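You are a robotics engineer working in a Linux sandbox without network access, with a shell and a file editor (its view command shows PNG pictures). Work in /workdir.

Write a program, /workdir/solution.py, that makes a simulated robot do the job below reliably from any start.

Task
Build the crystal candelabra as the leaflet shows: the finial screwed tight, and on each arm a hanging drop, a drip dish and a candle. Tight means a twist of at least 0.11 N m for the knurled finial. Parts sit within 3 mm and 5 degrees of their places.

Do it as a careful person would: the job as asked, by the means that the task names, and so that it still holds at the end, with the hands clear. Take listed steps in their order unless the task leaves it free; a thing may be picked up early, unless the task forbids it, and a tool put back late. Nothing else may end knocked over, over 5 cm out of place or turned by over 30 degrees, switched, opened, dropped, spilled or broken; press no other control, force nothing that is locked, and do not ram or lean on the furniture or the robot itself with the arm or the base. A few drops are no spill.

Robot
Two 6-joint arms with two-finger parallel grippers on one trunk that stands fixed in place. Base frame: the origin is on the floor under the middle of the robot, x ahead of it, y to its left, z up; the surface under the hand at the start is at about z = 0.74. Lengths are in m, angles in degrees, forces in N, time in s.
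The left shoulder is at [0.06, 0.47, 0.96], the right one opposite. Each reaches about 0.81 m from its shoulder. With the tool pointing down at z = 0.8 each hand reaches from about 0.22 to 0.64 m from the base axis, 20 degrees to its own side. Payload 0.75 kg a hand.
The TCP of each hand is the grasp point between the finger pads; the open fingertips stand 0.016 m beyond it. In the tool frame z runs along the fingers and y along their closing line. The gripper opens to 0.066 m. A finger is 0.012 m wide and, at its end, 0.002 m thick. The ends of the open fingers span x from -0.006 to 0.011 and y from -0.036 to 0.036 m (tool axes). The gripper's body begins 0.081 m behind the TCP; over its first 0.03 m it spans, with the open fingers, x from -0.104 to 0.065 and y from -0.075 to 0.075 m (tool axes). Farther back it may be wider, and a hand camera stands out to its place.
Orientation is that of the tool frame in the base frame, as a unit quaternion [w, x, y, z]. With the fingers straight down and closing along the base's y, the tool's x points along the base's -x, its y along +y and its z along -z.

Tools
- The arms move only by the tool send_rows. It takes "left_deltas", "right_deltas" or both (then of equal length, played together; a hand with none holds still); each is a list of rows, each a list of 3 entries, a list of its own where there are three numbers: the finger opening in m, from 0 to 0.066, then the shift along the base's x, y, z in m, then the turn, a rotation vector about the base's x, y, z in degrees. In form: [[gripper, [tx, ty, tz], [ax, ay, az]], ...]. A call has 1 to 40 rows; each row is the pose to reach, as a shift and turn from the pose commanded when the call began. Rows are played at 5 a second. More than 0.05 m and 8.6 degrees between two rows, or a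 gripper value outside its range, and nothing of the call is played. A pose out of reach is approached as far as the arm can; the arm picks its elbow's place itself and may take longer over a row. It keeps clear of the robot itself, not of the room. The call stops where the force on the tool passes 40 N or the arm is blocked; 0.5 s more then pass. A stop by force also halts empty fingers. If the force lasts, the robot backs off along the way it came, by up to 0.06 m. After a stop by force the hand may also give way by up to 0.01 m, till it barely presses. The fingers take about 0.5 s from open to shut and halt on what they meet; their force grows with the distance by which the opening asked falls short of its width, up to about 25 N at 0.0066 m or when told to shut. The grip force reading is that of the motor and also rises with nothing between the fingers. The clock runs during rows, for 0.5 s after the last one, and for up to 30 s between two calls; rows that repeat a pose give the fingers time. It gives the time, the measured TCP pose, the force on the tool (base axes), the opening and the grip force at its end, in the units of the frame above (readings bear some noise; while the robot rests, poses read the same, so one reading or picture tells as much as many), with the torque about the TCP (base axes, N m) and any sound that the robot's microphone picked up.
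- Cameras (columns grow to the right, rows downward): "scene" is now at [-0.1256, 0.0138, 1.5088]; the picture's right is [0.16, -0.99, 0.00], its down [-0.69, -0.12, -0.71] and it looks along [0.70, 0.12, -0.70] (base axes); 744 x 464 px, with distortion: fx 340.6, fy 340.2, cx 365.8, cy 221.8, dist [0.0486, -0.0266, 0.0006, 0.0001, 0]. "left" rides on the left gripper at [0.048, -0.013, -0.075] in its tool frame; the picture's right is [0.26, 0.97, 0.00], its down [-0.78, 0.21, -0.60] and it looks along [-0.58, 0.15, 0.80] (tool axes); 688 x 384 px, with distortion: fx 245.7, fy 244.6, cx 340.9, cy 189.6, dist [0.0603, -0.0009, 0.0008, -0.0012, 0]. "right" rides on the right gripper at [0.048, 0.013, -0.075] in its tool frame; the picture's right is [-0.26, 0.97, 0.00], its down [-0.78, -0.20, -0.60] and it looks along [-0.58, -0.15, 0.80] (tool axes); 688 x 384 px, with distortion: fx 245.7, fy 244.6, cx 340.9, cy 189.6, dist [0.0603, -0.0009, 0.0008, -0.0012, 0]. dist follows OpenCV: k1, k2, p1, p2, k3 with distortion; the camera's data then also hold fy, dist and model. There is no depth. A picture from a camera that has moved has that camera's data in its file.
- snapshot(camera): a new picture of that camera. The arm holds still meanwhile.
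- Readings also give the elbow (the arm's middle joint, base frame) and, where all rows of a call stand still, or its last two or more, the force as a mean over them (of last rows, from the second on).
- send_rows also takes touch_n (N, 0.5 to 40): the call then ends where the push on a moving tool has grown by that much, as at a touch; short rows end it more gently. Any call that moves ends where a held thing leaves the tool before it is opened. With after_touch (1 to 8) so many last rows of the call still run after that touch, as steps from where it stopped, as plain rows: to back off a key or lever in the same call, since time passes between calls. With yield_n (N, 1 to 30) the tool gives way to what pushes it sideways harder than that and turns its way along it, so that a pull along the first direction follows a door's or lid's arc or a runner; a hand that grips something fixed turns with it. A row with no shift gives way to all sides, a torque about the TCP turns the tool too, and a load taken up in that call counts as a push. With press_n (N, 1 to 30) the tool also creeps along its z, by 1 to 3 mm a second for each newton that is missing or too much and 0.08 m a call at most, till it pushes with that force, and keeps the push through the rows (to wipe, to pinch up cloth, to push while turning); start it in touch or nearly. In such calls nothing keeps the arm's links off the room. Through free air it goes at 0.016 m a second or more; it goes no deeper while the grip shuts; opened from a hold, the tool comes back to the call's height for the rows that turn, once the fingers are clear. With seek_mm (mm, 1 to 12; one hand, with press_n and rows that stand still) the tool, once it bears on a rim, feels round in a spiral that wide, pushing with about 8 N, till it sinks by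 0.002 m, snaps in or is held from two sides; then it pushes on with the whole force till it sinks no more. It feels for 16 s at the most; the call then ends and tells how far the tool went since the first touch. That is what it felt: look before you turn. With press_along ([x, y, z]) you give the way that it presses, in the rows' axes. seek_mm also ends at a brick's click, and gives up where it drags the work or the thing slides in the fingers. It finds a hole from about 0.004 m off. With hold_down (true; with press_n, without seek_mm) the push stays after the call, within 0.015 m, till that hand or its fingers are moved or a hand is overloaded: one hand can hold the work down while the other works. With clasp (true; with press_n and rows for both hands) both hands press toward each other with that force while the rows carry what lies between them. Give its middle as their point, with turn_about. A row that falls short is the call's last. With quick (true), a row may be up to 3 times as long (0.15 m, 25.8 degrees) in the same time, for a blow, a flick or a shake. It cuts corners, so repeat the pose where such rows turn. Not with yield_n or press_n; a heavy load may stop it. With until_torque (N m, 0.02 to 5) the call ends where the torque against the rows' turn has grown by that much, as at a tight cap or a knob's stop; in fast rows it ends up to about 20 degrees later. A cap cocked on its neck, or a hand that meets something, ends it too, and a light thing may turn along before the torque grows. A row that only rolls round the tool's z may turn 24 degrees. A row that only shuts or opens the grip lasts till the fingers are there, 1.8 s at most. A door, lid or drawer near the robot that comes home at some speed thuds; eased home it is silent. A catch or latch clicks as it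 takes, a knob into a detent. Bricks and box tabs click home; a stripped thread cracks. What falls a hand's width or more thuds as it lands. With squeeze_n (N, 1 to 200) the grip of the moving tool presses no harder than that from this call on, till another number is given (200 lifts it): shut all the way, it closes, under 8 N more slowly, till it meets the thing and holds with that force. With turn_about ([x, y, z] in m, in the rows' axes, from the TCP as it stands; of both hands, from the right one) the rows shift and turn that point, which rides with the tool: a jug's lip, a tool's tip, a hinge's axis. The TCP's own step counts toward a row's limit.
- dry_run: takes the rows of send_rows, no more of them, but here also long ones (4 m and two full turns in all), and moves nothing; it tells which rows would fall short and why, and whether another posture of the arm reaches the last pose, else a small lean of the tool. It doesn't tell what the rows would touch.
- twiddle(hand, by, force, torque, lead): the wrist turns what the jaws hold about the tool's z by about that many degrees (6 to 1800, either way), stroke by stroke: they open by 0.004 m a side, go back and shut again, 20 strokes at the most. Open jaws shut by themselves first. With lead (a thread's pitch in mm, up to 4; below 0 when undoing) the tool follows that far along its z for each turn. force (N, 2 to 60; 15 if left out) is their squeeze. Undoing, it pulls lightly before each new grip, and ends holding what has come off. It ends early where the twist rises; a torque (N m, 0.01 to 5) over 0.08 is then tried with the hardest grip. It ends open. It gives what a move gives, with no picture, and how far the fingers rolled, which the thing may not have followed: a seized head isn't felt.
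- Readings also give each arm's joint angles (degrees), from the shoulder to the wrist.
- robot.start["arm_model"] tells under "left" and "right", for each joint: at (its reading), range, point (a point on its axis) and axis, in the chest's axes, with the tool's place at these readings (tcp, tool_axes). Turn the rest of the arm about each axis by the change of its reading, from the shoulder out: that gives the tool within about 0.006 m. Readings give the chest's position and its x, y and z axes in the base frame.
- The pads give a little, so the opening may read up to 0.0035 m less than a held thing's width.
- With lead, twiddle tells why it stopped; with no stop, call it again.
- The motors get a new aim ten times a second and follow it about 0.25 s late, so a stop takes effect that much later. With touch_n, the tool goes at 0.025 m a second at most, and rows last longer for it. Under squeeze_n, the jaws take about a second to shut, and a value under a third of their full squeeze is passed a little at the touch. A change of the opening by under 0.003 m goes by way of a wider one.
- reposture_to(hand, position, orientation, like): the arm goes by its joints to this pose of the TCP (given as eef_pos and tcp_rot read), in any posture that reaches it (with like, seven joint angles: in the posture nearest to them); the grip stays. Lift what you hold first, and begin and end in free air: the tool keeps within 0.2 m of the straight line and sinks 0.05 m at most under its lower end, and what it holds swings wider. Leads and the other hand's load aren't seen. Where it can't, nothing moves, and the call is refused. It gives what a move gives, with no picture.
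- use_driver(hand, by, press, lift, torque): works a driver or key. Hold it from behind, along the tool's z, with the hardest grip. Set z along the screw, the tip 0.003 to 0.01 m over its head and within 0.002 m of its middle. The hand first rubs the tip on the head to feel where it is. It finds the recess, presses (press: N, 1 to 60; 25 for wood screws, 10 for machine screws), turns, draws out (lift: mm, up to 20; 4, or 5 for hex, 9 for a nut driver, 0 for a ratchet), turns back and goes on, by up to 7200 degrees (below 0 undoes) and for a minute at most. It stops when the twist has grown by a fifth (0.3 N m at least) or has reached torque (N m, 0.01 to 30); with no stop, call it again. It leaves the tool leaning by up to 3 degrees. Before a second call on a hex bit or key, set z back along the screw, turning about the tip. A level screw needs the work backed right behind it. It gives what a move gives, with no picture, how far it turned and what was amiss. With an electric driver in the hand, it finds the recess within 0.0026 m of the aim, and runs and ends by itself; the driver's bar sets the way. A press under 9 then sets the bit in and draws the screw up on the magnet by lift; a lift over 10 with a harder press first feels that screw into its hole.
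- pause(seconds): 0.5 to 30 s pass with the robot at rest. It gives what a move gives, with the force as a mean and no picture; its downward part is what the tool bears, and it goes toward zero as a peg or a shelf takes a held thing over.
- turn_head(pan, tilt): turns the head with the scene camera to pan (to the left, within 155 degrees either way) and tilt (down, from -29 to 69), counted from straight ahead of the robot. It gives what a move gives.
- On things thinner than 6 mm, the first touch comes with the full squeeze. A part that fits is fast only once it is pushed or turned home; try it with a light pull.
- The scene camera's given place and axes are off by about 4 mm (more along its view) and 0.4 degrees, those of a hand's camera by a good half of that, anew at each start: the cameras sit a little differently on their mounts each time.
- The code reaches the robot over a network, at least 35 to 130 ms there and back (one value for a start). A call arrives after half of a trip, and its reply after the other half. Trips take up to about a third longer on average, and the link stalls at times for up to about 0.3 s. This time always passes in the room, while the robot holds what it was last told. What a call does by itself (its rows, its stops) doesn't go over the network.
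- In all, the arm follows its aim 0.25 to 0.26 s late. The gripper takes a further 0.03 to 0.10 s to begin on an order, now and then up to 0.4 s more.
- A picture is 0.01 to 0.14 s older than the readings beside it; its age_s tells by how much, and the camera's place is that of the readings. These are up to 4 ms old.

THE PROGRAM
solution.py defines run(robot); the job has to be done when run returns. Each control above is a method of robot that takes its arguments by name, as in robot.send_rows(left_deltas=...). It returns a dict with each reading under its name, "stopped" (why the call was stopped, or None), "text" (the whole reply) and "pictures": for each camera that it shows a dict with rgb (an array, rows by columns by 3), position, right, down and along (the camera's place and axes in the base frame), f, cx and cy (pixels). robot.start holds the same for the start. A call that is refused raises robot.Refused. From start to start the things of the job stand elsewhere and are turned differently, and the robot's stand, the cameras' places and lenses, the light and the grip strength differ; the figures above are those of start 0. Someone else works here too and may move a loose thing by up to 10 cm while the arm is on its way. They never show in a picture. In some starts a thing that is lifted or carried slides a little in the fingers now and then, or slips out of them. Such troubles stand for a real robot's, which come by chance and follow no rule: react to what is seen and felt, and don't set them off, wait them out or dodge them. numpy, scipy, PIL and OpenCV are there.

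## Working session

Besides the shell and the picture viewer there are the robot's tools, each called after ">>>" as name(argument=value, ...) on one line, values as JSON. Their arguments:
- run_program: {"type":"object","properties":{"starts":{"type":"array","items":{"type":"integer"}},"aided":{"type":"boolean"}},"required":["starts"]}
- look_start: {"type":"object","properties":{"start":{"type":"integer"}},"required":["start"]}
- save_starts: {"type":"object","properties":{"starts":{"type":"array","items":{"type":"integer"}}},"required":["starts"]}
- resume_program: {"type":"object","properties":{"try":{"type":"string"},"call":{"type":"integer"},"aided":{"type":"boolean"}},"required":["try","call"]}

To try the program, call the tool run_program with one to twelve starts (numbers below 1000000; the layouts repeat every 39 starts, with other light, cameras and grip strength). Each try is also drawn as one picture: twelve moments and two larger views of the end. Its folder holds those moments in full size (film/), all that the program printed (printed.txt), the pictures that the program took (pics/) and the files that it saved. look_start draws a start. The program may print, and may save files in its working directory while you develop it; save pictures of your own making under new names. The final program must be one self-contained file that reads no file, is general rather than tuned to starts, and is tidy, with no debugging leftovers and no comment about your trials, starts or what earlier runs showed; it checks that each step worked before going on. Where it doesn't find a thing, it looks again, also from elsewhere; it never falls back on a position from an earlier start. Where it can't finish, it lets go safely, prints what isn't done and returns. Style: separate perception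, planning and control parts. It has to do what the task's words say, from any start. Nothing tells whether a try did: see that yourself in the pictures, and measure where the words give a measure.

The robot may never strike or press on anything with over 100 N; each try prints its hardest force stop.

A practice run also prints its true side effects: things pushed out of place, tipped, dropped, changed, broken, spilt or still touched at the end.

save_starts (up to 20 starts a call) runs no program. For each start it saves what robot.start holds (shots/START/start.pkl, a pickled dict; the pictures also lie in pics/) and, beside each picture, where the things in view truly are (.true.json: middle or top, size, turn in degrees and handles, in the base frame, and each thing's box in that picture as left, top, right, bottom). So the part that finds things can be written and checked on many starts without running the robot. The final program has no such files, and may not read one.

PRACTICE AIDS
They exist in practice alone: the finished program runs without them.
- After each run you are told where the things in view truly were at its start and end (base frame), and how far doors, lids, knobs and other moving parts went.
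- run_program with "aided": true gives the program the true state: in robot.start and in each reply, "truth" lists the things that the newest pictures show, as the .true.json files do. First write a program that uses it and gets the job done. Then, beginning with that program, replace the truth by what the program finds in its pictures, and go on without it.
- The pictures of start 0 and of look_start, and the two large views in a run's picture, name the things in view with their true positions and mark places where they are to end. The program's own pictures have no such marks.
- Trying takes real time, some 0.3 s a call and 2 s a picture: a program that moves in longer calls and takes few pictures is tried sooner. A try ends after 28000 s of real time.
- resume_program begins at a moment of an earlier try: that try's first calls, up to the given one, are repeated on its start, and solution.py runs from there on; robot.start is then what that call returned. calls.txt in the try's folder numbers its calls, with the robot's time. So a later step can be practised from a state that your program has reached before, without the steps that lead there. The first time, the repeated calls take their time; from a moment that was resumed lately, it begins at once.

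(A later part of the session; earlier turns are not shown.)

```bash
cd /workdir && cat -n src/30_pictures.py | sed -n 1,302p
```

```text
     1	
     2	
     3	# ======================================================================================================================
     4	# Perception: pictures and model edges
     5	# ======================================================================================================================
     6	
     7	CELL, PLAN_CORNER, PLAN_SHAPE = 0.003, np.array([0.12, -0.75]), (240, 540)  # the floor plan covers the arms' reach
     8	
     9	
    10	def ramp(values, low, high):
    11	    return np.clip((values - low) / (high - low), 0, 1).astype(np.float32)
    12	
    13	
    14	def sample(image, places):
    15	    places = np.asarray(places, np.float32)
    16	    return cv2.remap(image, places[..., 0], places[..., 1], cv2.INTER_LINEAR, borderMode=cv2.BORDER_REPLICATE)
    17	
    18	
    19	def given_frame(data):
    20	    """The camera frame that comes with a picture."""
    21	    u, _, v = np.linalg.svd(np.array([data["right"], data["down"], data["along"]], float).T)
    22	    return pose(data["position"], u @ v)
    23	
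    24	
    25	class Picture:
    26	    """An undistorted picture, its colour cues, and how the arms stood when it was taken."""
    27	
    28	    def __init__(self, camera, data, postures):
    29	        self.camera, self.postures = camera, postures
    30	        self.focal, self.centre = np.array([data["f"], data["fy"]]), np.array([data["cx"], data["cy"]])
    31	        self.size = np.array(data["rgb"].shape[1::-1])
    32	        matrix = np.array([[data["f"], 0, data["cx"]], [0, data["fy"], data["cy"]], [0, 0, 1]])
    33	        source = cv2.initUndistortRectifyMap(matrix, np.array(data["dist"], float), None, matrix,
    34	                                             tuple(self.size.tolist()), cv2.CV_32FC2)[0]
    35	        self.rgb = cv2.remap(np.ascontiguousarray(data["rgb"]), source, None, cv2.INTER_CUBIC,
    36	                             borderMode=cv2.BORDER_REPLICATE)
    37	        self.valid = ((source > 3) & (source < self.size - 4)).all(-1)
    38	        self.lab = cv2.cvtColor(self.rgb.astype(np.float32) / 255, cv2.COLOR_RGB2Lab) * np.float32([0.6, 1, 1])
    39	        self.cues = self.colour_cues()
    40	        self.slopes, self.made_out = {}, set()
    41	
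    42	    def colour_cues(self):
    43	        """For some materials, how much each pixel looks like it, from 0 to 1."""
    44	        smooth = cv2.GaussianBlur(self.rgb.astype(np.float32), (0, 0), 0.6)
    45	        red, green, blue = np.moveaxis(np.log(smooth + 6), -1, 0)
    46	        yellow = 2 * green - red - blue
    47	        plain = self.valid & (np.abs(yellow - 0.07) < 0.12) & (smooth[..., 0] > 110) & (smooth[..., 0] < 250)
    48	        yellow -= np.median(yellow[plain]) if plain.mean() > 0.02 else 0.07
    49	        lit, clipped = ramp(smooth.max(-1), 45, 75), ramp(smooth[..., 0], 246, 254)
    50	        brass = ramp(yellow - 0.07 * clipped, 0.07, 0.2) * lit
    51	        streak = ramp(cv2.morphologyEx(smooth[..., 1], cv2.MORPH_TOPHAT, np.ones((11, 11))), 15, 45) * ramp(red - blue, 0.03, 0.1)
    52	        shine = np.maximum(streak, ramp(smooth[..., 1], 236, 250)) * (0.4 + 0.5 * cv2.dilate(brass, np.ones((9, 9))))
    53	        return {BRASS: np.maximum(brass, shine),
    54	                PINK: ramp(-yellow, 0.1, 0.25) * lit,
    55	                SHADE: ramp(-smooth.max(-1), -130, -70)}
    56	
    57	    @cached_property
    58	    def warmth(self):
    59	        """The log of red over blue: high on wood, low on wax and below zero on the boards."""
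    60	        smooth = cv2.GaussianBlur(self.rgb.astype(np.float32), (0, 0), 1.0)
    61	        return np.log((smooth[..., 0] + 20) / (smooth[..., 2] + 20))
    62	
    63	    def likely(self, material):
    64	        """A cue to search by; wax is told from the wood around it."""
    65	        if material != CREAM:
    66	            return self.cues[material]
    67	        wood = np.percentile(self.warmth[self.valid & (self.lab[..., 0] > 30)], 70)
    68	        return ramp(wood - self.warmth, 0.06, 0.14) * ramp(self.warmth, -0.05, 0.03) * ramp(self.lab[..., 0], 30, 38)
    69	
    70	    def project(self, points):
    71	        return points[..., :2] / np.maximum(points[..., 2:], 1e-3) * self.focal + self.centre
    72	
    73	    def rays(self, pixels):
    74	        return np.insert((pixels - self.centre) / self.focal, 2, 1, axis=-1)
    75	
    76	    def shows(self, pixels):
    77	        inside = ((pixels > 0) & (pixels < self.size - 1)).all(-1)
    78	        column, row = np.moveaxis(np.where(inside[..., None], pixels + 0.5, 0).astype(int), -1, 0)
    79	        return inside & self.valid[row, column]
    80	
    81	    def slope_map(self, material):
    82	        """Per pixel: the direction of any edge as a double angle, and the slope of the material's cue."""
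    83	        if material not in self.slopes:
    84	            slope = lambda image, *way: cv2.Sobel(cv2.GaussianBlur(image, (0, 0), 1.0), -1, *way) / 8
    85	            if material is None:
    86	                gx, gy = slope(self.lab, 1, 0), slope(self.lab, 0, 1)
    87	                xx, xy, yy = (gx * gx).sum(-1), (gx * gy).sum(-1), (gy * gy).sum(-1)
    88	                layers = np.dstack([xx - yy, 2 * xy]) / (xx + yy + 2)[..., None]
    89	            else:
    90	                layers = 5 * np.dstack([slope(self.cues[material], 1, 0), slope(self.cues[material], 0, 1)])
    91	            self.slopes[material] = cv2.GaussianBlur(layers * self.valid[..., None], (0, 0), 1.3)
    92	        return self.slopes[material]
    93	
    94	
    95	@dataclass
    96	class Outline:
    97	    """Points on the edges that a model shows to a camera."""
    98	    points: np.ndarray  # in the model's frame
    99	    pixels: np.ndarray
   100	    normals: np.ndarray  # in the picture, pointing away from the nearer face
   101	    rim: np.ndarray  # true on the silhouette, false on creases
   102	    material: np.ndarray
   103	
   104	    def __len__(self):
   105	        return len(self.points)
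   106	
   107	    def __getitem__(self, which):
   108	        return Outline(*(values[which] for values in vars(self).values()))
   109	
   110	
   111	class View:
   112	    """A picture with its camera's frame and the things that stand in the way in it."""
   113	
   114	    def __init__(self, picture, frame, solids=(), balls=np.zeros((0, 4))):
   115	        self.picture, self.frame, self.to_camera = picture, frame, inverse(frame)
   116	        self.screens = {key: self.facets(mesh, place) for key, mesh, place in solids if self.may_show(mesh, place)}
   117	        self.balls = np.c_[apply(self.to_camera, balls[:, :3]), balls[:, 3]]
   118	
   119	    def pixels(self, points):
   120	        return self.picture.project(apply(self.to_camera, points))
   121	
   122	    def from_above(self, image, height):
   123	        """An image of this view, laid onto the cells of the floor plan at a height."""
   124	        plane = self.to_camera[:3] @ np.c_[[CELL, 0, 0, 0], [0, CELL, 0, 0], [*PLAN_CORNER, height, 1]]
   125	        matrix = (np.r_[np.c_[np.diag(self.picture.focal), self.picture.centre], [Z]] @ plane)[:, [1, 0, 2]]
   126	        return cv2.warpPerspective(image, matrix, PLAN_SHAPE[::-1], flags=cv2.WARP_INVERSE_MAP | cv2.INTER_LINEAR)
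   127	
   128	    def may_show(self, mesh, place):
   129	        middle = apply(self.to_camera @ place, mesh.middle)
   130	        spread = (self.picture.size / 2 + 10) / self.picture.focal
   131	        return bool((np.abs(middle[:2]) - spread * middle[2] < mesh.radius * np.hypot(1, spread)).all())
   132	
   133	    def facets(self, mesh, place):
   134	        """The triangles that face the camera, as rows of (column, row, depth), and their materials."""
   135	        local = self.to_camera @ place
   136	        facing = mesh.normals @ inverse(local)[:3, 3] > mesh.offsets
   137	        vertices = apply(local, mesh.vertices)
   138	        facing &= (vertices[mesh.faces, 2] > 0.004).all(1)
   139	        return np.c_[self.picture.project(vertices), vertices[:, 2]][mesh.faces[facing]], mesh.material[facing]
   140	
   141	    def hidden(self, pixels, depths, own, key):
   142	        """Which points lie behind the model's own triangles, other things or the robot."""
   143	        facets = np.concatenate([own] + [screen[0] for other, screen in self.screens.items() if other is not key])
   144	        low, high = facets[..., :2].min(1), facets[..., :2].max(1)
   145	        near = (high > pixels.min(0)).all(1) & (low < pixels.max(0)).all(1) & (facets[..., 2].min(1) < depths.max())
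   146	        facets, low, high = facets[near], low[near], high[near]
   147	        column, row = pixels.T[..., None]
   148	        i, j = np.nonzero((column > low[:, 0]) & (column < high[:, 0]) & (row > low[:, 1]) & (row < high[:, 1]))
   149	        spokes = facets[j, :, :2] - pixels[i, None]
   150	        shares = spokes[:, [1, 2, 0], 0] * spokes[:, [2, 0, 1], 1] - spokes[:, [1, 2, 0], 1] * spokes[:, [2, 0, 1], 0]
   151	        shares /= shares.sum(1, keepdims=True) + 1e-12
   152	        covered = np.zeros(len(pixels), bool)
   153	        covered[i[(shares > 0).all(1) & ((shares / facets[j, :, 2]).sum(1) > 1 / (depths[i] - 0.0008))]] = True
   154	        return covered | screened(np.zeros(3), self.picture.rays(pixels) * depths[:, None], self.balls)
   155	
   156	    def outline(self, mesh, place, key=None, most=260):
   157	        """Evenly spaced points on the model's visible edges."""
   158	        local = self.to_camera @ place
   159	        facing = mesh.normals @ inverse(local)[:3, 3] > mesh.offsets
   160	        first, second = facing[mesh.beside].T
   161	        vertices = apply(local, mesh.vertices)
   162	        edges = np.flatnonzero(((first != second) | (first & mesh.sharp)) & (vertices[mesh.edges, 2] > 0.03).any(1))
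   163	        ends = vertices[mesh.edges[edges]]
   164	        behind = np.maximum(0.03 - ends[..., 2:], 0) / np.maximum(np.abs(ends[:, ::-1, 2:] - ends[..., 2:]), 1e-9)
   165	        ends = ends + behind * (ends[:, ::-1] - ends)
   166	        runs = np.diff(self.picture.project(ends), axis=1)[:, 0]
   167	        marks = np.r_[0, np.cumsum(np.linalg.norm(runs, axis=1))]
   168	        at = np.arange(1, marks[-1], np.clip(marks[-1] / most, 2, 8))
   169	        k = np.searchsorted(marks, at) - 1
   170	        share = (at - marks[k]) / (marks[k + 1] - marks[k])
   171	        weights = np.c_[1 - share, share] / ends[k, :, 2]
   172	        points = (ends[k] * weights[..., None]).sum(1) / weights.sum(1, keepdims=True)
   173	        pixels, normals = self.picture.project(points), unit(runs[k])[:, ::-1] * [1, -1]
   174	        faces = np.where(first[edges], *mesh.beside[edges].T)[k]
   175	        inward = self.picture.project(0.98 * points + 0.02 * vertices[mesh.faces[faces]].mean(1)) - pixels
   176	        normals *= np.where((inward * normals).sum(1) > 0, -1, 1)[:, None]
   177	        line = Outline(apply(inverse(local), points), pixels, normals, (first != second)[edges][k], mesh.material[faces])
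   178	        shown = self.picture.shows(pixels)
   179	        line, depths = line[shown], points[shown, 2]
   180	        if not len(line):
   181	            return line
   182	        beside = line.pixels + 0.3 * line.normals * line.rim[:, None]
   183	        return line[~self.hidden(beside, depths, self.facets(mesh, place)[0], key)]
   184	
   185	    def flow(self, points, pivot):
   186	        """How the pixels of points move with a small shift and a small turn about the pivot: (n, 2, 6)."""
   187	        seen = apply(self.to_camera, points)
   188	        rows = self.frame[:3, :2].T - (seen[:, :2] / seen[:, 2:])[..., None] * self.frame[:3, 2]
   189	        rows = rows * (self.picture.focal / seen[:, 2:])[..., None]
   190	        return np.concatenate([rows, np.cross((points - pivot)[:, None], rows)], axis=-1)
   191	
   192	    def edges_near(self, line, reach):
   193	        """For each outline point: how far along its normal the likeliest edge lies, and how clear that edge is."""
   194	        steps = np.arange(-reach - 2, reach + 2.01, 0.5)
   195	        places = line.pixels[:, None] + line.normals[:, None] * steps[:, None]
   196	        sideways = 1.2 * line.normals[:, None, ::-1] * [1, -1]
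   197	        colours = sum(sample(self.picture.lab, places + k * sideways) for k in (-1, 0, 1)) / 3
   198	        contrast = np.linalg.norm(colours[:, 6:-2] - colours[:, 2:-6], axis=-1)
   199	        merit = np.minimum(contrast, 16) / 16
   200	        for material in set(line.material) & set(self.picture.cues):
   201	            mine = line.material == material
   202	            cue = sample(self.picture.cues[material], places[mine])
   203	            inner, outer = np.maximum(cue[:, :-8], cue[:, 2:-6]), cue[:, 8:]
   204	            merit[mine] *= 0.3 + 0.7 * inner + np.maximum(inner - outer, 0) * line.rim[mine, None]
   205	        steps = steps[4:-4]
   206	        merit[:, 1:-1] *= (contrast[:, 1:-1] >= contrast[:, 2:]) & (contrast[:, 1:-1] > contrast[:, :-2])
   207	        k = 1 + (merit * np.exp(-(steps / reach) ** 2))[:, 1:-1].argmax(1)
   208	        rows = np.arange(len(line))
   209	        before, peak, after = (contrast[rows, k + d] for d in (-1, 0, 1))
   210	        offsets = steps[k] + np.clip(0.25 * (before - after) / np.minimum(before - 2 * peak + after, -1e-6), -0.5, 0.5)
   211	        return offsets, ramp(peak, 2, 8) * ramp(merit[rows, k], 0.05, 0.45) * np.where(line.material == GLASS, 0.3, 1)
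   212	
   213	    def likeness(self, line, pixels):
   214	        """How well the outline matches the picture when its points lie at other pixels; one value for each set."""
   215	        nx, ny = line.normals.T
   216	        score = np.einsum("kni,ni->k", sample(self.picture.slope_map(None), pixels), np.c_[nx * nx - ny * ny, 2 * nx * ny])
   217	        for material in set(line.material[line.rim]) & set(self.picture.cues):
   218	            mine = line.rim & (line.material == material)
   219	            score -= np.einsum("kni,ni->k", sample(self.picture.slope_map(material), pixels[:, mine]), line.normals[mine])
   220	        return score
   221	
   222	
   223	def best_sample(score, mean, root, rounds=6, count=500):
   224	    """Cross-entropy search for the best vector near mean; root scales unit noise, and far-off vectors cost a little."""
   225	    random = np.random.default_rng(0)
   226	    centre, spread = np.zeros(root.shape[1]), np.eye(root.shape[1]) * 1.3
   227	    for _ in range(rounds):
   228	        noise = centre + random.normal(size=(count, len(centre))) @ spread.T
   229	        best = noise[np.argsort(0.004 * (noise ** 2).sum(1) - score(mean + noise @ root.T))[:count // 20]]
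   230	        centre, spread = best[:count // 60].mean(0), np.linalg.cholesky(0.8 * np.cov(best.T) + 0.12 * spread @ spread.T)
   231	    return mean + root @ centre
   232	
   233	
   234	@dataclass
   235	class Fit:
   236	    frame: np.ndarray
   237	    step: np.ndarray  # the shift of the model's middle, and the turn about it, from the first guess
   238	    information: np.ndarray
   239	    pull: np.ndarray  # the information vector that belongs to it
   240	    surprise: float  # the step's squared size in units of the spread
   241	    points: int  # visible outline points
   242	    support: float  # their share that lies on an edge in the picture
   243	    colour: float  # their share that has the right colour on its inner side
   244	    doubt: float  # how many pixels wide the search was
   245	
   246	    @property
   247	    def sound(self):
   248	        return (self.support > 0.45 and self.colour > 0.55 - 0.3 * ramp(self.support, 0.68, 0.85)
   249	                and self.surprise < 30 and self.points * self.support > min(4 * self.doubt, 40))
   250	
   251	    @property
   252	    def amiss(self):
   253	        """Whether the picture speaks against the thing being there."""
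   254	        agreement = self.support * max(self.colour, ramp(self.support, 0.65, 0.9))
   255	        return self.points > 25 and agreement < 0.3 or self.points > 80 and self.support < 0.45
   256	
   257	
   258	def fit_model(kind, guess, spread, views, key=None):
   259	    """Moves a model from the guess, within the spread (a 6 x 6 covariance), onto the edges in the views."""
   260	    mesh, middle = kind.mesh, apply(guess, kind.mesh.middle)
   261	    moved = lambda step: shifted(turned_about(guess, rotation(step[3:]), middle), step[:3])
   262	    lines = [(view, view.outline(mesh, guess, key)) for view in views if view.may_show(mesh, guess)]
   263	    lines = [(view, line) for view, line in lines if len(line) >= 8]
   264	    if not lines:
   265	        return None
   266	    flows = [view.flow(apply(guess, line.points), middle) for view, line in lines]
   267	    doubt = max(np.sqrt(np.einsum("nai,ij,naj->n", flow, spread, flow).mean()) for flow in flows)
   268	    step, prior = np.zeros(6), np.linalg.inv(spread)
   269	    if doubt > 3:
   270	        def score(steps):
   271	            return sum(view.likeness(line, line.pixels + (steps @ flow.reshape(-1, 6).T).reshape(len(steps), -1, 2))
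   272	                       for (view, line), flow in zip(lines, flows)) / sum(len(line) for _, line in lines)
   273	        step = best_sample(score, step, np.linalg.cholesky(spread))
   274	    for turn, reach in enumerate((6, 4, 3, 2.5, 2, 2) if doubt > 1.5 else (3.5, 2.5, 2)):
   275	        frame = moved(step)
   276	        if turn in (0, 2) and doubt > 1.5:
   277	            lines = [(view, view.outline(mesh, frame, key)) for view, _ in lines]
   278	            lines = [(view, line) for view, line in lines if len(line)]
   279	        information, slope, hits, colours = np.zeros((6, 6)), np.zeros(6), [], []
   280	        for view, line in lines:
   281	            points = apply(frame, line.points)
   282	            line.pixels = view.pixels(points)
   283	            coarse = np.clip(0.095 / np.median(apply(view.to_camera, points)[:, 2]), 1, 2)  # near edges show the model's faults
   284	            offsets, clear = view.edges_near(line, reach * coarse)
   285	            rows = np.einsum("na,nai->ni", line.normals, view.flow(points, middle + step[:3]))
   286	            weights = clear / (1 + (offsets / (0.45 * reach * coarse)) ** 2) ** 2 * min(1.0, 150 / len(line)) / coarse ** 2
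   287	            information += rows.T @ (rows * weights[:, None])
   288	            slope += rows.T @ (weights * offsets)
   289	            hits.append(((np.abs(offsets) < 1.2 * coarse) & (clear > 0.25))[line.material != GLASS])
   290	            for material in set(line.material) & {BRASS, PINK}:
   291	                inner = (line.pixels - 1.5 * line.normals)[None, line.material == material]
   292	                colours.append(sample(view.picture.cues[material], inner)[0] > 0.3)
   293	        if kind.round:
   294	            spinless = np.eye(6) - np.outer(*[np.r_[0, 0, 0, frame[:3, 2]]] * 2)
   295	            information, slope = spinless @ information @ spinless, spinless @ slope
   296	        pull = slope + information @ step
   297	        step = np.linalg.solve(information + prior, pull)
   298	    hits = np.concatenate(hits or [[]])
   299	    if len(hits) < 8:
   300	        return None
   301	    return Fit(moved(step), step, information, pull, step @ prior @ step, len(hits), hits.mean(),
   302	               np.concatenate(colours).mean() if colours else 1.0, doubt)
```

```bash
cd /workdir && cat dev/tail.py dev/replay.py dev/dry.py dev/ed.py dev/lib.py
```

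```text
# ---- development only ----
import pickle, time, traceback, sys, io, os, functools
_LOG = open("log.txt", "w") if "OFFLINE" not in globals() else sys.stdout
np.set_printoptions(precision=1, suppress=True, linewidth=200)
def LOG(*a):
    print(f"[{REC.count if REC else 0}]", *a, file=_LOG, flush=True)
REC = None
MAXCALLS, MAXWALL = 1400, 5400
class Rec:
    def __init__(s, r, count=0):
        s._r = r; s.start = r.start; s.Refused = r.Refused; s.count = count; s.file = open("calls.pkl", "wb"); s.last = r.start
        pickle.dump(("start", {"count": count}, r.start), s.file); s.truth = {}; s.first = count; s.t0 = time.time()
    def __getattr__(s, n):
        def f(**k):
            s.count += 1
            if s.count - s.first > MAXCALLS or time.time() - s.t0 > MAXWALL: raise TimeoutError('budget')
            try: out = getattr(s._r, n)(**k)
            except s.Refused as e:
                LOG("REFUSED", n, e); pickle.dump((n, k, str(e)), s.file); raise
            slim = dict(out); slim["pictures"] = {c: {a: b for a, b in d.items() if a != "rgb"} for c, d in (out.get("pictures") or {}).items()}
            pickle.dump((n, k, slim), s.file); s.file.flush()
            if n != "snapshot": s.last = out
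            if out.get("truth"): s.truth = out["truth"]
            if out.get("stopped"): LOG("stopped:", out["stopped"])
            for line in out.get("text", "").splitlines():
                if "sound" in line.lower() or "heard" in line.lower(): LOG("SOUND", line[:200])
            return out
        return f
class _P(pickle.Pickler):
    def persistent_id(s, o):
        if o is REC: return "REC"
        if isinstance(o, Picture): return "None"
        if isinstance(o, (Kind, type)):
            for n, v in globals().items():
                if v is o and (isinstance(o, Kind) or o.__module__ == __name__) and n[0].isupper(): return n
class _U(pickle.Unpickler):
    def persistent_load(s, n): return globals().get(n)
def mm(v): return (np.asarray(v) * 1e3).round(1).tolist()
def short(b): return f"{b.kind.name.replace('candle board', 'CB').replace('arm board', 'AB')[:4]}{b.slots.start // 6}"
def brief(a):
    if isinstance(a, Hand): return a.side
    if isinstance(a, Body): return short(a)
    if isinstance(a, Kind): return a.name
    if isinstance(a, Placing): return short(a.body)
    if isinstance(a, Seat): return short(a.part) if a.part else ""
    if isinstance(a, Choice) and a.grasp is None: return f"<rest c{a.cost:.1f} at{a.tool[:3, 3].round(3).tolist()}>"
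    if isinstance(a, Choice): return f"<{a.limb.side} c{a.cost:.1f} w{a.grasp.width*1e3:.0f} h{a.grasp.handicap} lean{angle_between(a.grasp.frame[:3, 2], -Z):.0f} tool{angle_between(a.tool[:3, 2], -Z):.0f} at{a.tool[:3, 3].round(3).tolist()}{' TIGHT' * (a.grasp.spare < .018)}{' ABOVE' * (a.way is not Z)}>"
    if isinstance(a, list) and a and isinstance(a[0], Choice): return brief(a[0])
    if isinstance(a, list) and a and isinstance(a[0], Body): return str([short(b) for b in a])
    return ""
def traced(cls, *names):
    for n in names:
        def w(self, *a, _f=getattr(cls, n), _n=n, **k):
            LOG(">", _n, *[brief(x) for x in a], f"cpu{time.process_time():.0f}"); return _f(self, *a, **k)
        setattr(cls, n, w)
def after(cls, n):
    def deco(g):
        f = getattr(cls, n)
        def w(self, *a, **k):
            out = f(self, *a, **k); g(self, out, *a); return out
        setattr(cls, n, w)
    return deco
traced(Skills, "take", "close_in", "put", "insert", "screw", "pass_on", "slide_stand", "set_down", "hunt", "leave", "find_stand_again", "inspect", "mend", "hang", "confirm", "examine")
_FITS = []
@after(World, "measure")
def _(w, out, view, body, *a):
    fit, sound = out, out is not None and out.sound
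    if fit is not None and (sound or fit.points > 25):
        _FITS.append(f"{'' if sound else '!'}{short(body)}:{fit.support*100:.0f}" + (f"/c{fit.colour*100:.0f}/s{fit.surprise:.0f}/n{fit.points}" if not sound else f"({length(fit.step[:3])*1e3:.1f},{np.degrees(length(fit.step[3:])):.0f})" if length(fit.step[:3]) > 0.001 or isinstance(body.parent, Limb) else ""))
@after(World, "observe")
def _(w, out, picture, *a):
    LOG("  look", picture.camera, *_FITS); _FITS.clear()
    if "HOOK" in globals(): HOOK(w, picture)
@after(Search, "move")
def _(s, out, body, fit):
    LOG("  found", short(body), apply(fit.frame, body.kind.mesh.middle).round(3).tolist(), f"tilt{angle_between(fit.frame[:3, 2], Z):.0f} s{fit.support:.2f} c{fit.colour:.2f} n{fit.points}")
_RANK = []
@after(Search, "ranked")
def _(s, out, *a): _RANK[:] = out
@after(Search, "reconsider")
def _(s, out, body, *a): LOG("  reconsider", short(body), out, [f"w{v.weight:.2f} m{v.merit:.2f} tilt{angle_between(v.fit.frame[:3, 2], Z):.0f}" for v in _RANK[:6]])
@after(Planner, "side_views")
def _(p, out, worker, placing):
    if len(out):
        eye = apply(p.other(worker).linkage(out[0])[0], p.world.cameras[p.other(worker).side].local[:3, 3]); ray = apply(placing.tool(short_of(placing.body.kind, 0)), placing.tip) - eye
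        LOG("  witness", len(out), f"dist {length(ray):.2f} way {angle_between(ray, placing.way):.0f} own {angle_between(ray, placing.body.middle - p.world.cameras[worker.side].frame[:3, 3]):.0f}")
    else: LOG("  witness NONE")
@after(Planner, "route")
def _(p, out, limb, *a):
    if out is None: LOG("  no route", limb.side)
@after(Hand, "slide")
def _(h, out, tool, *a):
    e = difference(h.limb.frame, tool); LOG("  slide err", mm(e[:3]), f"{np.degrees(length(e[3:])):.1f}deg F", REC.last.get(h.side + "_wrist_force"))
@after(Hand, "haul")
def _(h, out, tool, force):
    LOG("  haul", force, "lag", mm(difference(forward(h.side, h.command - h.aim(h.limb.joints) + h.limb.joints), forward(h.side, h.limb.joints))[:3]), "at", mm(h.limb.frame[:3, 3]), "F", REC.last.get(h.side + "_wrist_force"), "open", mm(h.limb.opening))
@after(Hand, "grip")
def _(h, out, opening):
    LOG("  grip", mm(opening), "->", mm(h.limb.opening), REC.last.get(h.side + "_grasp_force"))
@after(Planner, "stand_goal")
def _(p, out, stand):
    LOG("stand at", mm(stand.frame[:2, 3]), "goal", None if out is None else mm(out[:2, 3]))
def _seat(seat):
    if seat.part: LOG("  seated?", short(seat.part), mm(seat.misfit[0]), f"lean {seat.misfit[1]:.1f} misses", seat.part.misses, seat.filled)
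@after(Skills, "leave")
def _(s, out, hand, p): _seat(p.seat)
@after(Skills, "confirm")
def _(s, out, seat): _seat(seat)
@after(Job, "check_all")
def _(job, out): [_seat(seat) for kind in PARTS for seat in job.seats(kind)]
_init = Setback.__init__
JOB = None
_job_init = Job.__init__
def _j(job, *a):
    global JOB
    _job_init(job, *a); JOB = job
Job.__init__ = _j
def _i(s, *a):
    LOG("SETBACK", *a); _init(s, *a)
    if "OFFLINE" not in globals() and JOB is not None:
        os.makedirs("ck", exist_ok=True); _P(open(f"ck/s{REC.count}.pkl", "wb")).dump(JOB)
Setback.__init__ = _i
def print(*a, _p=print, **k):
    if "file" in k: _p(*a, **k)
_stock = Job.take_stock
def _t(job):
    if "OFFLINE" not in globals():
        os.makedirs("ck", exist_ok=True); _P(open(f"ck/{REC.count}.pkl", "wb")).dump(job); LOG("checkpoint")
    _stock(job)
Job.take_stock = _t
RESUME, UNTIL = None, None
def steps(job):
    if UNTIL: job.undone = lambda f=job.undone: {k: n for k, n in f().items() if PARTS.index(k) < PARTS.index(UNTIL)}; job.checked = True
    job.build()
def run(robot):
    global REC, JOB
    REC = Rec(robot, RESUME[1] if RESUME else 0)
    job = None
    try:
        if RESUME: job = JOB = _U(open(f"/workdir/runs/{RESUME[0]}/ck/{RESUME[1]}.pkl", "rb")).load()
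        else:
            job = Job(REC); job.skills.hunt([job.skills.wake()])
        steps(job)
        end = "ok"
    except Exception as e:
        LOG(traceback.format_exc()); end = repr(e)[:100]
    try: job.wind_up(); REC.snapshot(camera="scene")
    except Exception as e: LOG(traceback.format_exc())
    LOG("END", end, f"cpu{time.process_time():.0f}"); sys.stdout.write(end + "\n")
def truth_of(name): return [(t["centre"], t["yaw"], t["tilt"]) for t in REC.truth if name in t["name"]]
@after(Hand, "roll")
def _(h, out, degrees, *a):
    LOG("  roll", round(degrees), "q7", round(h.limb.joints[5], 1), "T", REC.last.get(h.side + "_torque"), "F", REC.last.get(h.side + "_wrist_force"), "open", mm(h.limb.opening), truth_of("finial"))
@after(Hand, "press")
def _(h, out, tools, *a):
    e = difference(h.limb.frame, tools[-1]); LOG("  press err", mm(e[:3]), f"{np.degrees(length(e[3:])):.1f}deg F", REC.last.get(h.side + "_wrist_force"))
@after(Skills, "watch")
def _(s, out, hand, p, *a):
    e = inverse(p.seat.frame) @ p.body.frame
    LOG("  WATCH", short(p.body), "MISSES" * p.body.misses, "offset", mm(p.offset), "depth", mm(p.depth), "tilt", np.degrees(rotation_vector(aligning(Z, e[:3, 2]) if p.body.kind.round else e[:3, :3])).round(1).tolist())
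"""python dev/replay.py RUN FROM(checkpoint or 0) TO [picture call numbers] : replays recorded replies offline"""
import sys,os; sys.path.insert(0,'/workdir/dev')
OFFLINE=True
from lib import load_calls,call_picture,mont,NAMES
import glob
for _f in sorted(glob.glob('/workdir/src/[0-9]*.py'))+['/workdir/dev/tail.py']: exec(compile(open(_f).read(),_f,'exec'))
class Done(BaseException): pass
class Fake:
    class Refused(Exception): pass
    def __init__(s,d,count,stop):
        s.C=load_calls(d); s.base=s.C[0][1].get('count',0); s.start=s.C[0][2]; s.count=count; s.stop=stop; s.last=s.start; s.truth={}
    def __getattr__(s,n):
        def f(**k):
            while True:
                s.count+=1
                if s.count>s.stop or s.count-s.base>=len(s.C): raise Done()
                name,args,o=s.C[s.count-s.base]
                if name==n: break
                if name=='snapshot': s.count-=1; return s.last
                if n=='snapshot': s.last=o; s.job.skills.world.set_postures({x:posture_reading(o,x) for x in SIDES})
            if n=='snapshot':
                c=args['camera']; o=dict(o); o['pictures']={k['camera']:call_picture(None,0,c,o['pictures'][c])}
            else: s.last=o
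            return o
        return f
def overlay(view,bodies,scale=2):
    im=cv2.resize(view.picture.rgb[...,::-1],None,fx=scale,fy=scale,interpolation=cv2.INTER_CUBIC)
    for b in bodies:
        if view.may_show(b.kind.mesh,b.frame):
            for u in view.outline(b.kind.mesh,b.frame,b,300).pixels: cv2.circle(im,tuple(int(a) for a in ((u+0.5)*scale-0.5)*4),int(2*scale),(0,0,255) if b.misses else (0,160,0),-1,cv2.LINE_AA,2)
    im=im[::-1,::-1].copy() if view.picture.camera!='scene' else im
    cv2.putText(im,str(REC.count),(5,40),0,1.4,(255,0,0),3); return im
IMS=[]; WANT=[]
def HOOK(w,p):
    if REC.count in WANT or WANT==[0]: IMS.append(overlay(w.view(p),w.bodies))
def load(d,name):
    global REC
    REC=Fake(d,int(str(name).lstrip('s')),10**6)
    REC.job=_U(open(f'/workdir/runs/{d}/ck/{name}.pkl','rb')).load(); return REC.job
def replay(d,start,stop,x=None):
    global REC
    REC=Fake(d,start,stop)
    try:
        if x:
            exec(open(f'/workdir/dev/{x}.py').read().replace('REC = Rec(robot)','pass').replace('job = Job(REC);','job = REC.job = Job(REC);'),globals()); run(REC); return REC.job
        if start: REC.job=job=_U(open(f'/workdir/runs/{d}/ck/{start}.pkl','rb')).load()
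        else: REC.job=job=Job(REC); job.skills.hunt([job.skills.wake()])
        steps(job)
    except Done: pass
    return REC.job
if __name__=='__main__':
    WANT=[int(a) for a in sys.argv[4:]]
    job=replay(sys.argv[1],int(sys.argv[2]),int(sys.argv[3]))
    if IMS: mont(IMS[-12:],1 if len(IMS)<2 else 2 if len(IMS)<7 else 3,scale=1 if len(IMS)<2 else 0.6 if len(IMS)<7 else 0.42)
"""python dev/dry.py S1 S2 ... [-v]: kinematic smoke test (perfect perception, no physics) of the whole job"""
import sys; sys.path.insert(0,'/workdir/dev')
OFFLINE=True
from lib import all_truth,truth_frame as _tf,NAMES as _N
import glob,json
for _f in sorted(glob.glob('/workdir/src/[0-9]*.py'))+['/workdir/dev/tail.py']: exec(compile(open(_f).read(),_f,'exec'))
VERB='-v' in sys.argv
EV=[]
_L=LOG
def LOG(*a):
    if a[0] in ('>','SETBACK','  witness','  witness NONE','  no route'): EV.append(a)
    if VERB: _L(*a)
KN={k.name:k for k in (STAND,ARM_BOARD,CANDLE_BOARD)+PARTS}
def lead(side,joints,directions,weight): return directions*np.full(6,1e-4)
class R:
    count=0; last={}; truth={}
def _init(rig,robot):
    rig.world=World({k:(parked(k),0.066) for k in SIDES}); rig.hands={}
    for side in SIDES:
        h=Hand.__new__(Hand); h.rig,h.side,h.limb=rig,side,rig.world.limbs[side]
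        h.command,h.opening,h.grasp,h.width,h.troubles=h.limb.joints,WIDE_OPEN,None,0.0,0
        rig.hands[side]=h
        rig.world.mount_camera(side,pose((0.048,0.013*handedness(side),-0.075),np.array([[-0.26*handedness(side),0.97,0],[-0.78,-0.2*handedness(side),-0.6],[-0.58,-0.15*handedness(side),0.8]]).T))
Rig.__init__=_init
ROWS=[0]
def _play(h,commands,**o):
    REC.count+=1+len(commands)//41; ROWS[0]+=len(commands)
    F=forward(h.side,np.array([h.command]+list(commands)))
    for a,b in zip(F,F[1:]):
        d=difference(b,a); assert length(d[:3])<0.05 and np.degrees(length(d[3:]))<8.6,('row',d)
    h.command=h.limb.joints=commands[-1]
    if h.opening>0: h.limb.opening=h.opening
    elif h.limb.opening>WIDTH[0] and h.rig.world and not getattr(h,'shut',0): h.limb.opening=WIDTH[0]-0.001
    h.shut=h.opening==0
    if o.get('until_torque') and h.rig.world.all(FINIAL)[0].local[2,3]<0.2243: return 'torque'
Hand.play=_play
WIDTH=[0.02]
_ci=Skills.close_in
def ci(s,hand,body,choice):
    WIDTH[0]=choice.grasp.width; _ci(s,hand,body,choice)
Skills.close_in=ci
def _press(h,tools,point,forces,_p=Hand.press):
    _p(h,tools,point,forces)
    entering=len(tools)==37
    h.command=h.limb.joints=h.limb.joints_for(shifted(tools[-1],unit(forces[-1])*0.0025*entering))[0]
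Hand.press=_press
Hand.haul=lambda h,tool,force:h.play(between(h.side,h.command,h.limb.joints_for(tool)[0],0.007)) is not None
def _pic(rig,c): REC.count+=1
Rig.picture=_pic
class Pic: pass
def _obs(w,p,s={}):
    p=Pic(); p.made_out=set(w.bodies); return p
World.observe=_obs
class Search:
    def __init__(s,*a): pass
    def reconsider_loose(s,b): return True
Skills.find_turn=lambda s,stand,p:(s.cover(),setattr(stand,'misses',0))
def prepare(job,s):
    w=job.world
    for t in all_truth(s):
        if t['name'] in _N:
            k,F=_tf(t); w.add(KN[k.name],F,spread_of(1,1))
    up=[b for b in w.all(ARM) if angle_between(b.frame[:3,2],Z)<8 and b.frame[2,3]>0.78]
    if not w.all(ARM_BOARD):
        d=pickle.load(open(f'/workdir/shots/{s}/start.pkl','rb'))['pictures']['scene']
        B=find_boards(View(Picture('scene',d,{}),given_frame(d)))
        if B: w.add(ARM_BOARD,max([f for k,f in B],key=lambda f:f[1,3]),spread_of(1,1))
    if not w.all(CANDLE_BOARD):
        c,d=w.all(CANDLE),w.all(DROP); yv=np.mean([b.middle for b in c],0)-np.mean([b.middle for b in d],0)
        R=about(Z,heading(yv)-90); p=np.mean([b.middle for b in c],0)-0.1*R[:,1]; w.add(CANDLE_BOARD,pose((p[0],p[1],TABLE),R),spread_of(1,1))
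    if not w.all(ARM_BOARD):
        opts=[pose(b.frame[:3,3],about(Z,heading(b.frame[:3,0])))@inverse(pose(h[:3,3])) for b in up for h in HOLDERS[ARM]]
        F=min(opts,key=lambda F:abs(F[0,3]-w.all(CANDLE_BOARD)[0].frame[0,3])); F[2,3]=TABLE; w.add(ARM_BOARD,F,spread_of(1,1))
    for b in w.all(DISH):
        if 5<angle_between(b.frame[:3,2],Z)<60:
            Fs=[turned_about(b.frame,about(Z,a),b.middle) for a in range(0,360,5)]
            def pen(F):
                P=apply(F,DISH.surface[0][::20]); return np.maximum(w.floor(P)-P[:,2],0).sum()
            b.local=min(Fs,key=pen)
    for b in w.all(DROP,CANDLE): b.sure=True
    for side in SIDES: job.skills.room.cover(w.limbs[side].spheres(w.limbs[side].joints,0.066)[0])
    job.skills.cover(); job.skills.room.leaflet=pickle.load(open('/workdir/dev/leaflets.pkl','rb'))[s]
    return [k.name for k in PARTS+(ARM_BOARD,CANDLE_BOARD) if w.missing(k)]
def hunt(s,p): raise RuntimeError('hunt')
Skills.hunt=hunt
import builtins
def dry(s):
    global REC
    REC=R(); EV.clear(); ROWS[0]=0; t0=time.process_time()
    for k in PARTS: k._c=getattr(k,'_c',k.count); k.count=k._c
    job=Job(None); miss=prepare(job,s)
    try:
        for k in PARTS:
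            if job.world.missing(k): k.count-=job.world.missing(k)
        if ARM.count<3 or not COLUMN.count or not FINIAL.count: raise Setback('unknown parts')
        job.build(); job.wind_up()
        end='ok'
    except Exception as e: end=traceback.format_exc()[-700:] if not isinstance(e,Setback) else repr(e)
    n=lambda w:sum(e[1:2]==(w,) for e in EV)
    builtins.print(s,end,'missing',miss,'calls',REC.count,'rows',ROWS[0],'pass',n('pass_on'),'down',n('set_down'),'slide',n('slide_stand'),'nowit',sum(e[0]=='  witness NONE' for e in EV),'noroute',sum(e[0]=='  no route' for e in EV),'tight',sum('TIGHT' in str(e) for e in EV),'cpu%.0f'%(time.process_time()-t0),[e[1][:24] for e in EV if e[0]=='SETBACK'][:4],flush=True)
    return job
if __name__=='__main__':
    for s in [int(a) for a in sys.argv[1:] if a[0]!='-']: dry(s)
def edit(f,*pairs):
    f='/workdir/'+f; s=open(f).read()
    for a,b in pairs:
        if isinstance(a,tuple):
            i=s.index(a[0]); j=s.index(a[1],i) if a[1] else len(s); s=s[:i]+b+s[j:]
        else:
            assert s.count(a)==1,(f,a,s.count(a)); s=s.replace(a,b)
    open(f,'w').write(s)
import glob,sys,pickle,json,time
sys.path.insert(0,'/workdir/dev')
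for _f in sorted(glob.glob('/workdir/src/[0-9]*.py')): exec(compile(open(_f).read(),_f,'exec'))
from mont import mont
NAMES={'scroll arm':ARM,'candelabra stand':STAND,'pink glass column':COLUMN,'knurled finial':FINIAL,'pink drip dish':DISH,'cream candle':CANDLE,'crystal drop':DROP,'arm board':ARM_BOARD,'candle board':CANDLE_BOARD}
def all_truth(s):
    T={}
    for c in ['scene','left','right']:
        for t in json.load(open(f'/workdir/shots/{s}/pics/000_{c}.true.json'))['things']: T[(t['name'],tuple(t['centre']))]=t
    return list(T.values())
def truth_frame(t):
    k=NAMES[t['name']]; R=about(Z,t['yaw']-(30 if k is STAND else 0))
    R=R@(about(Y,t['tilt']) if k is ARM and t['tilt']<8 else about(X,t['tilt']))
    mid={CANDLE:[0,0,0.061],ARM_BOARD:[0,0,.024],CANDLE_BOARD:[0,0,.024]}.get(k,k.mesh.middle)
    return k,pose(np.array(t['centre'])-R@mid,R)
def load_calls(d):
    out=[]; f=open(f'/workdir/runs/{d}/calls.pkl','rb')
    while True:
        try: out.append(pickle.load(f))
        except (EOFError,pickle.UnpicklingError): break
    files=sorted([p for p in glob.glob(f'/workdir/runs/{d}/pics/*.png') if '/000_' not in p],key=lambda p:int(p.split('/')[-1].split('_')[0]))
    snaps=[c for c in out if c[0]=='snapshot']
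    for (n,k,o),p in zip(snaps,files[len(files)-len(snaps):] if len(files)>len(snaps)+1 else files):
        assert k['camera'] in p,(p,k); o['pictures'][k['camera']]['file']=p
    return out
def call_picture(d,i,c,data):
    if 'rgb' not in data:
        data=dict(data); data['rgb']=cv2.imread(data['file'])[...,::-1].copy()
    return data
np.set_printoptions(precision=2,suppress=True,linewidth=200)
```

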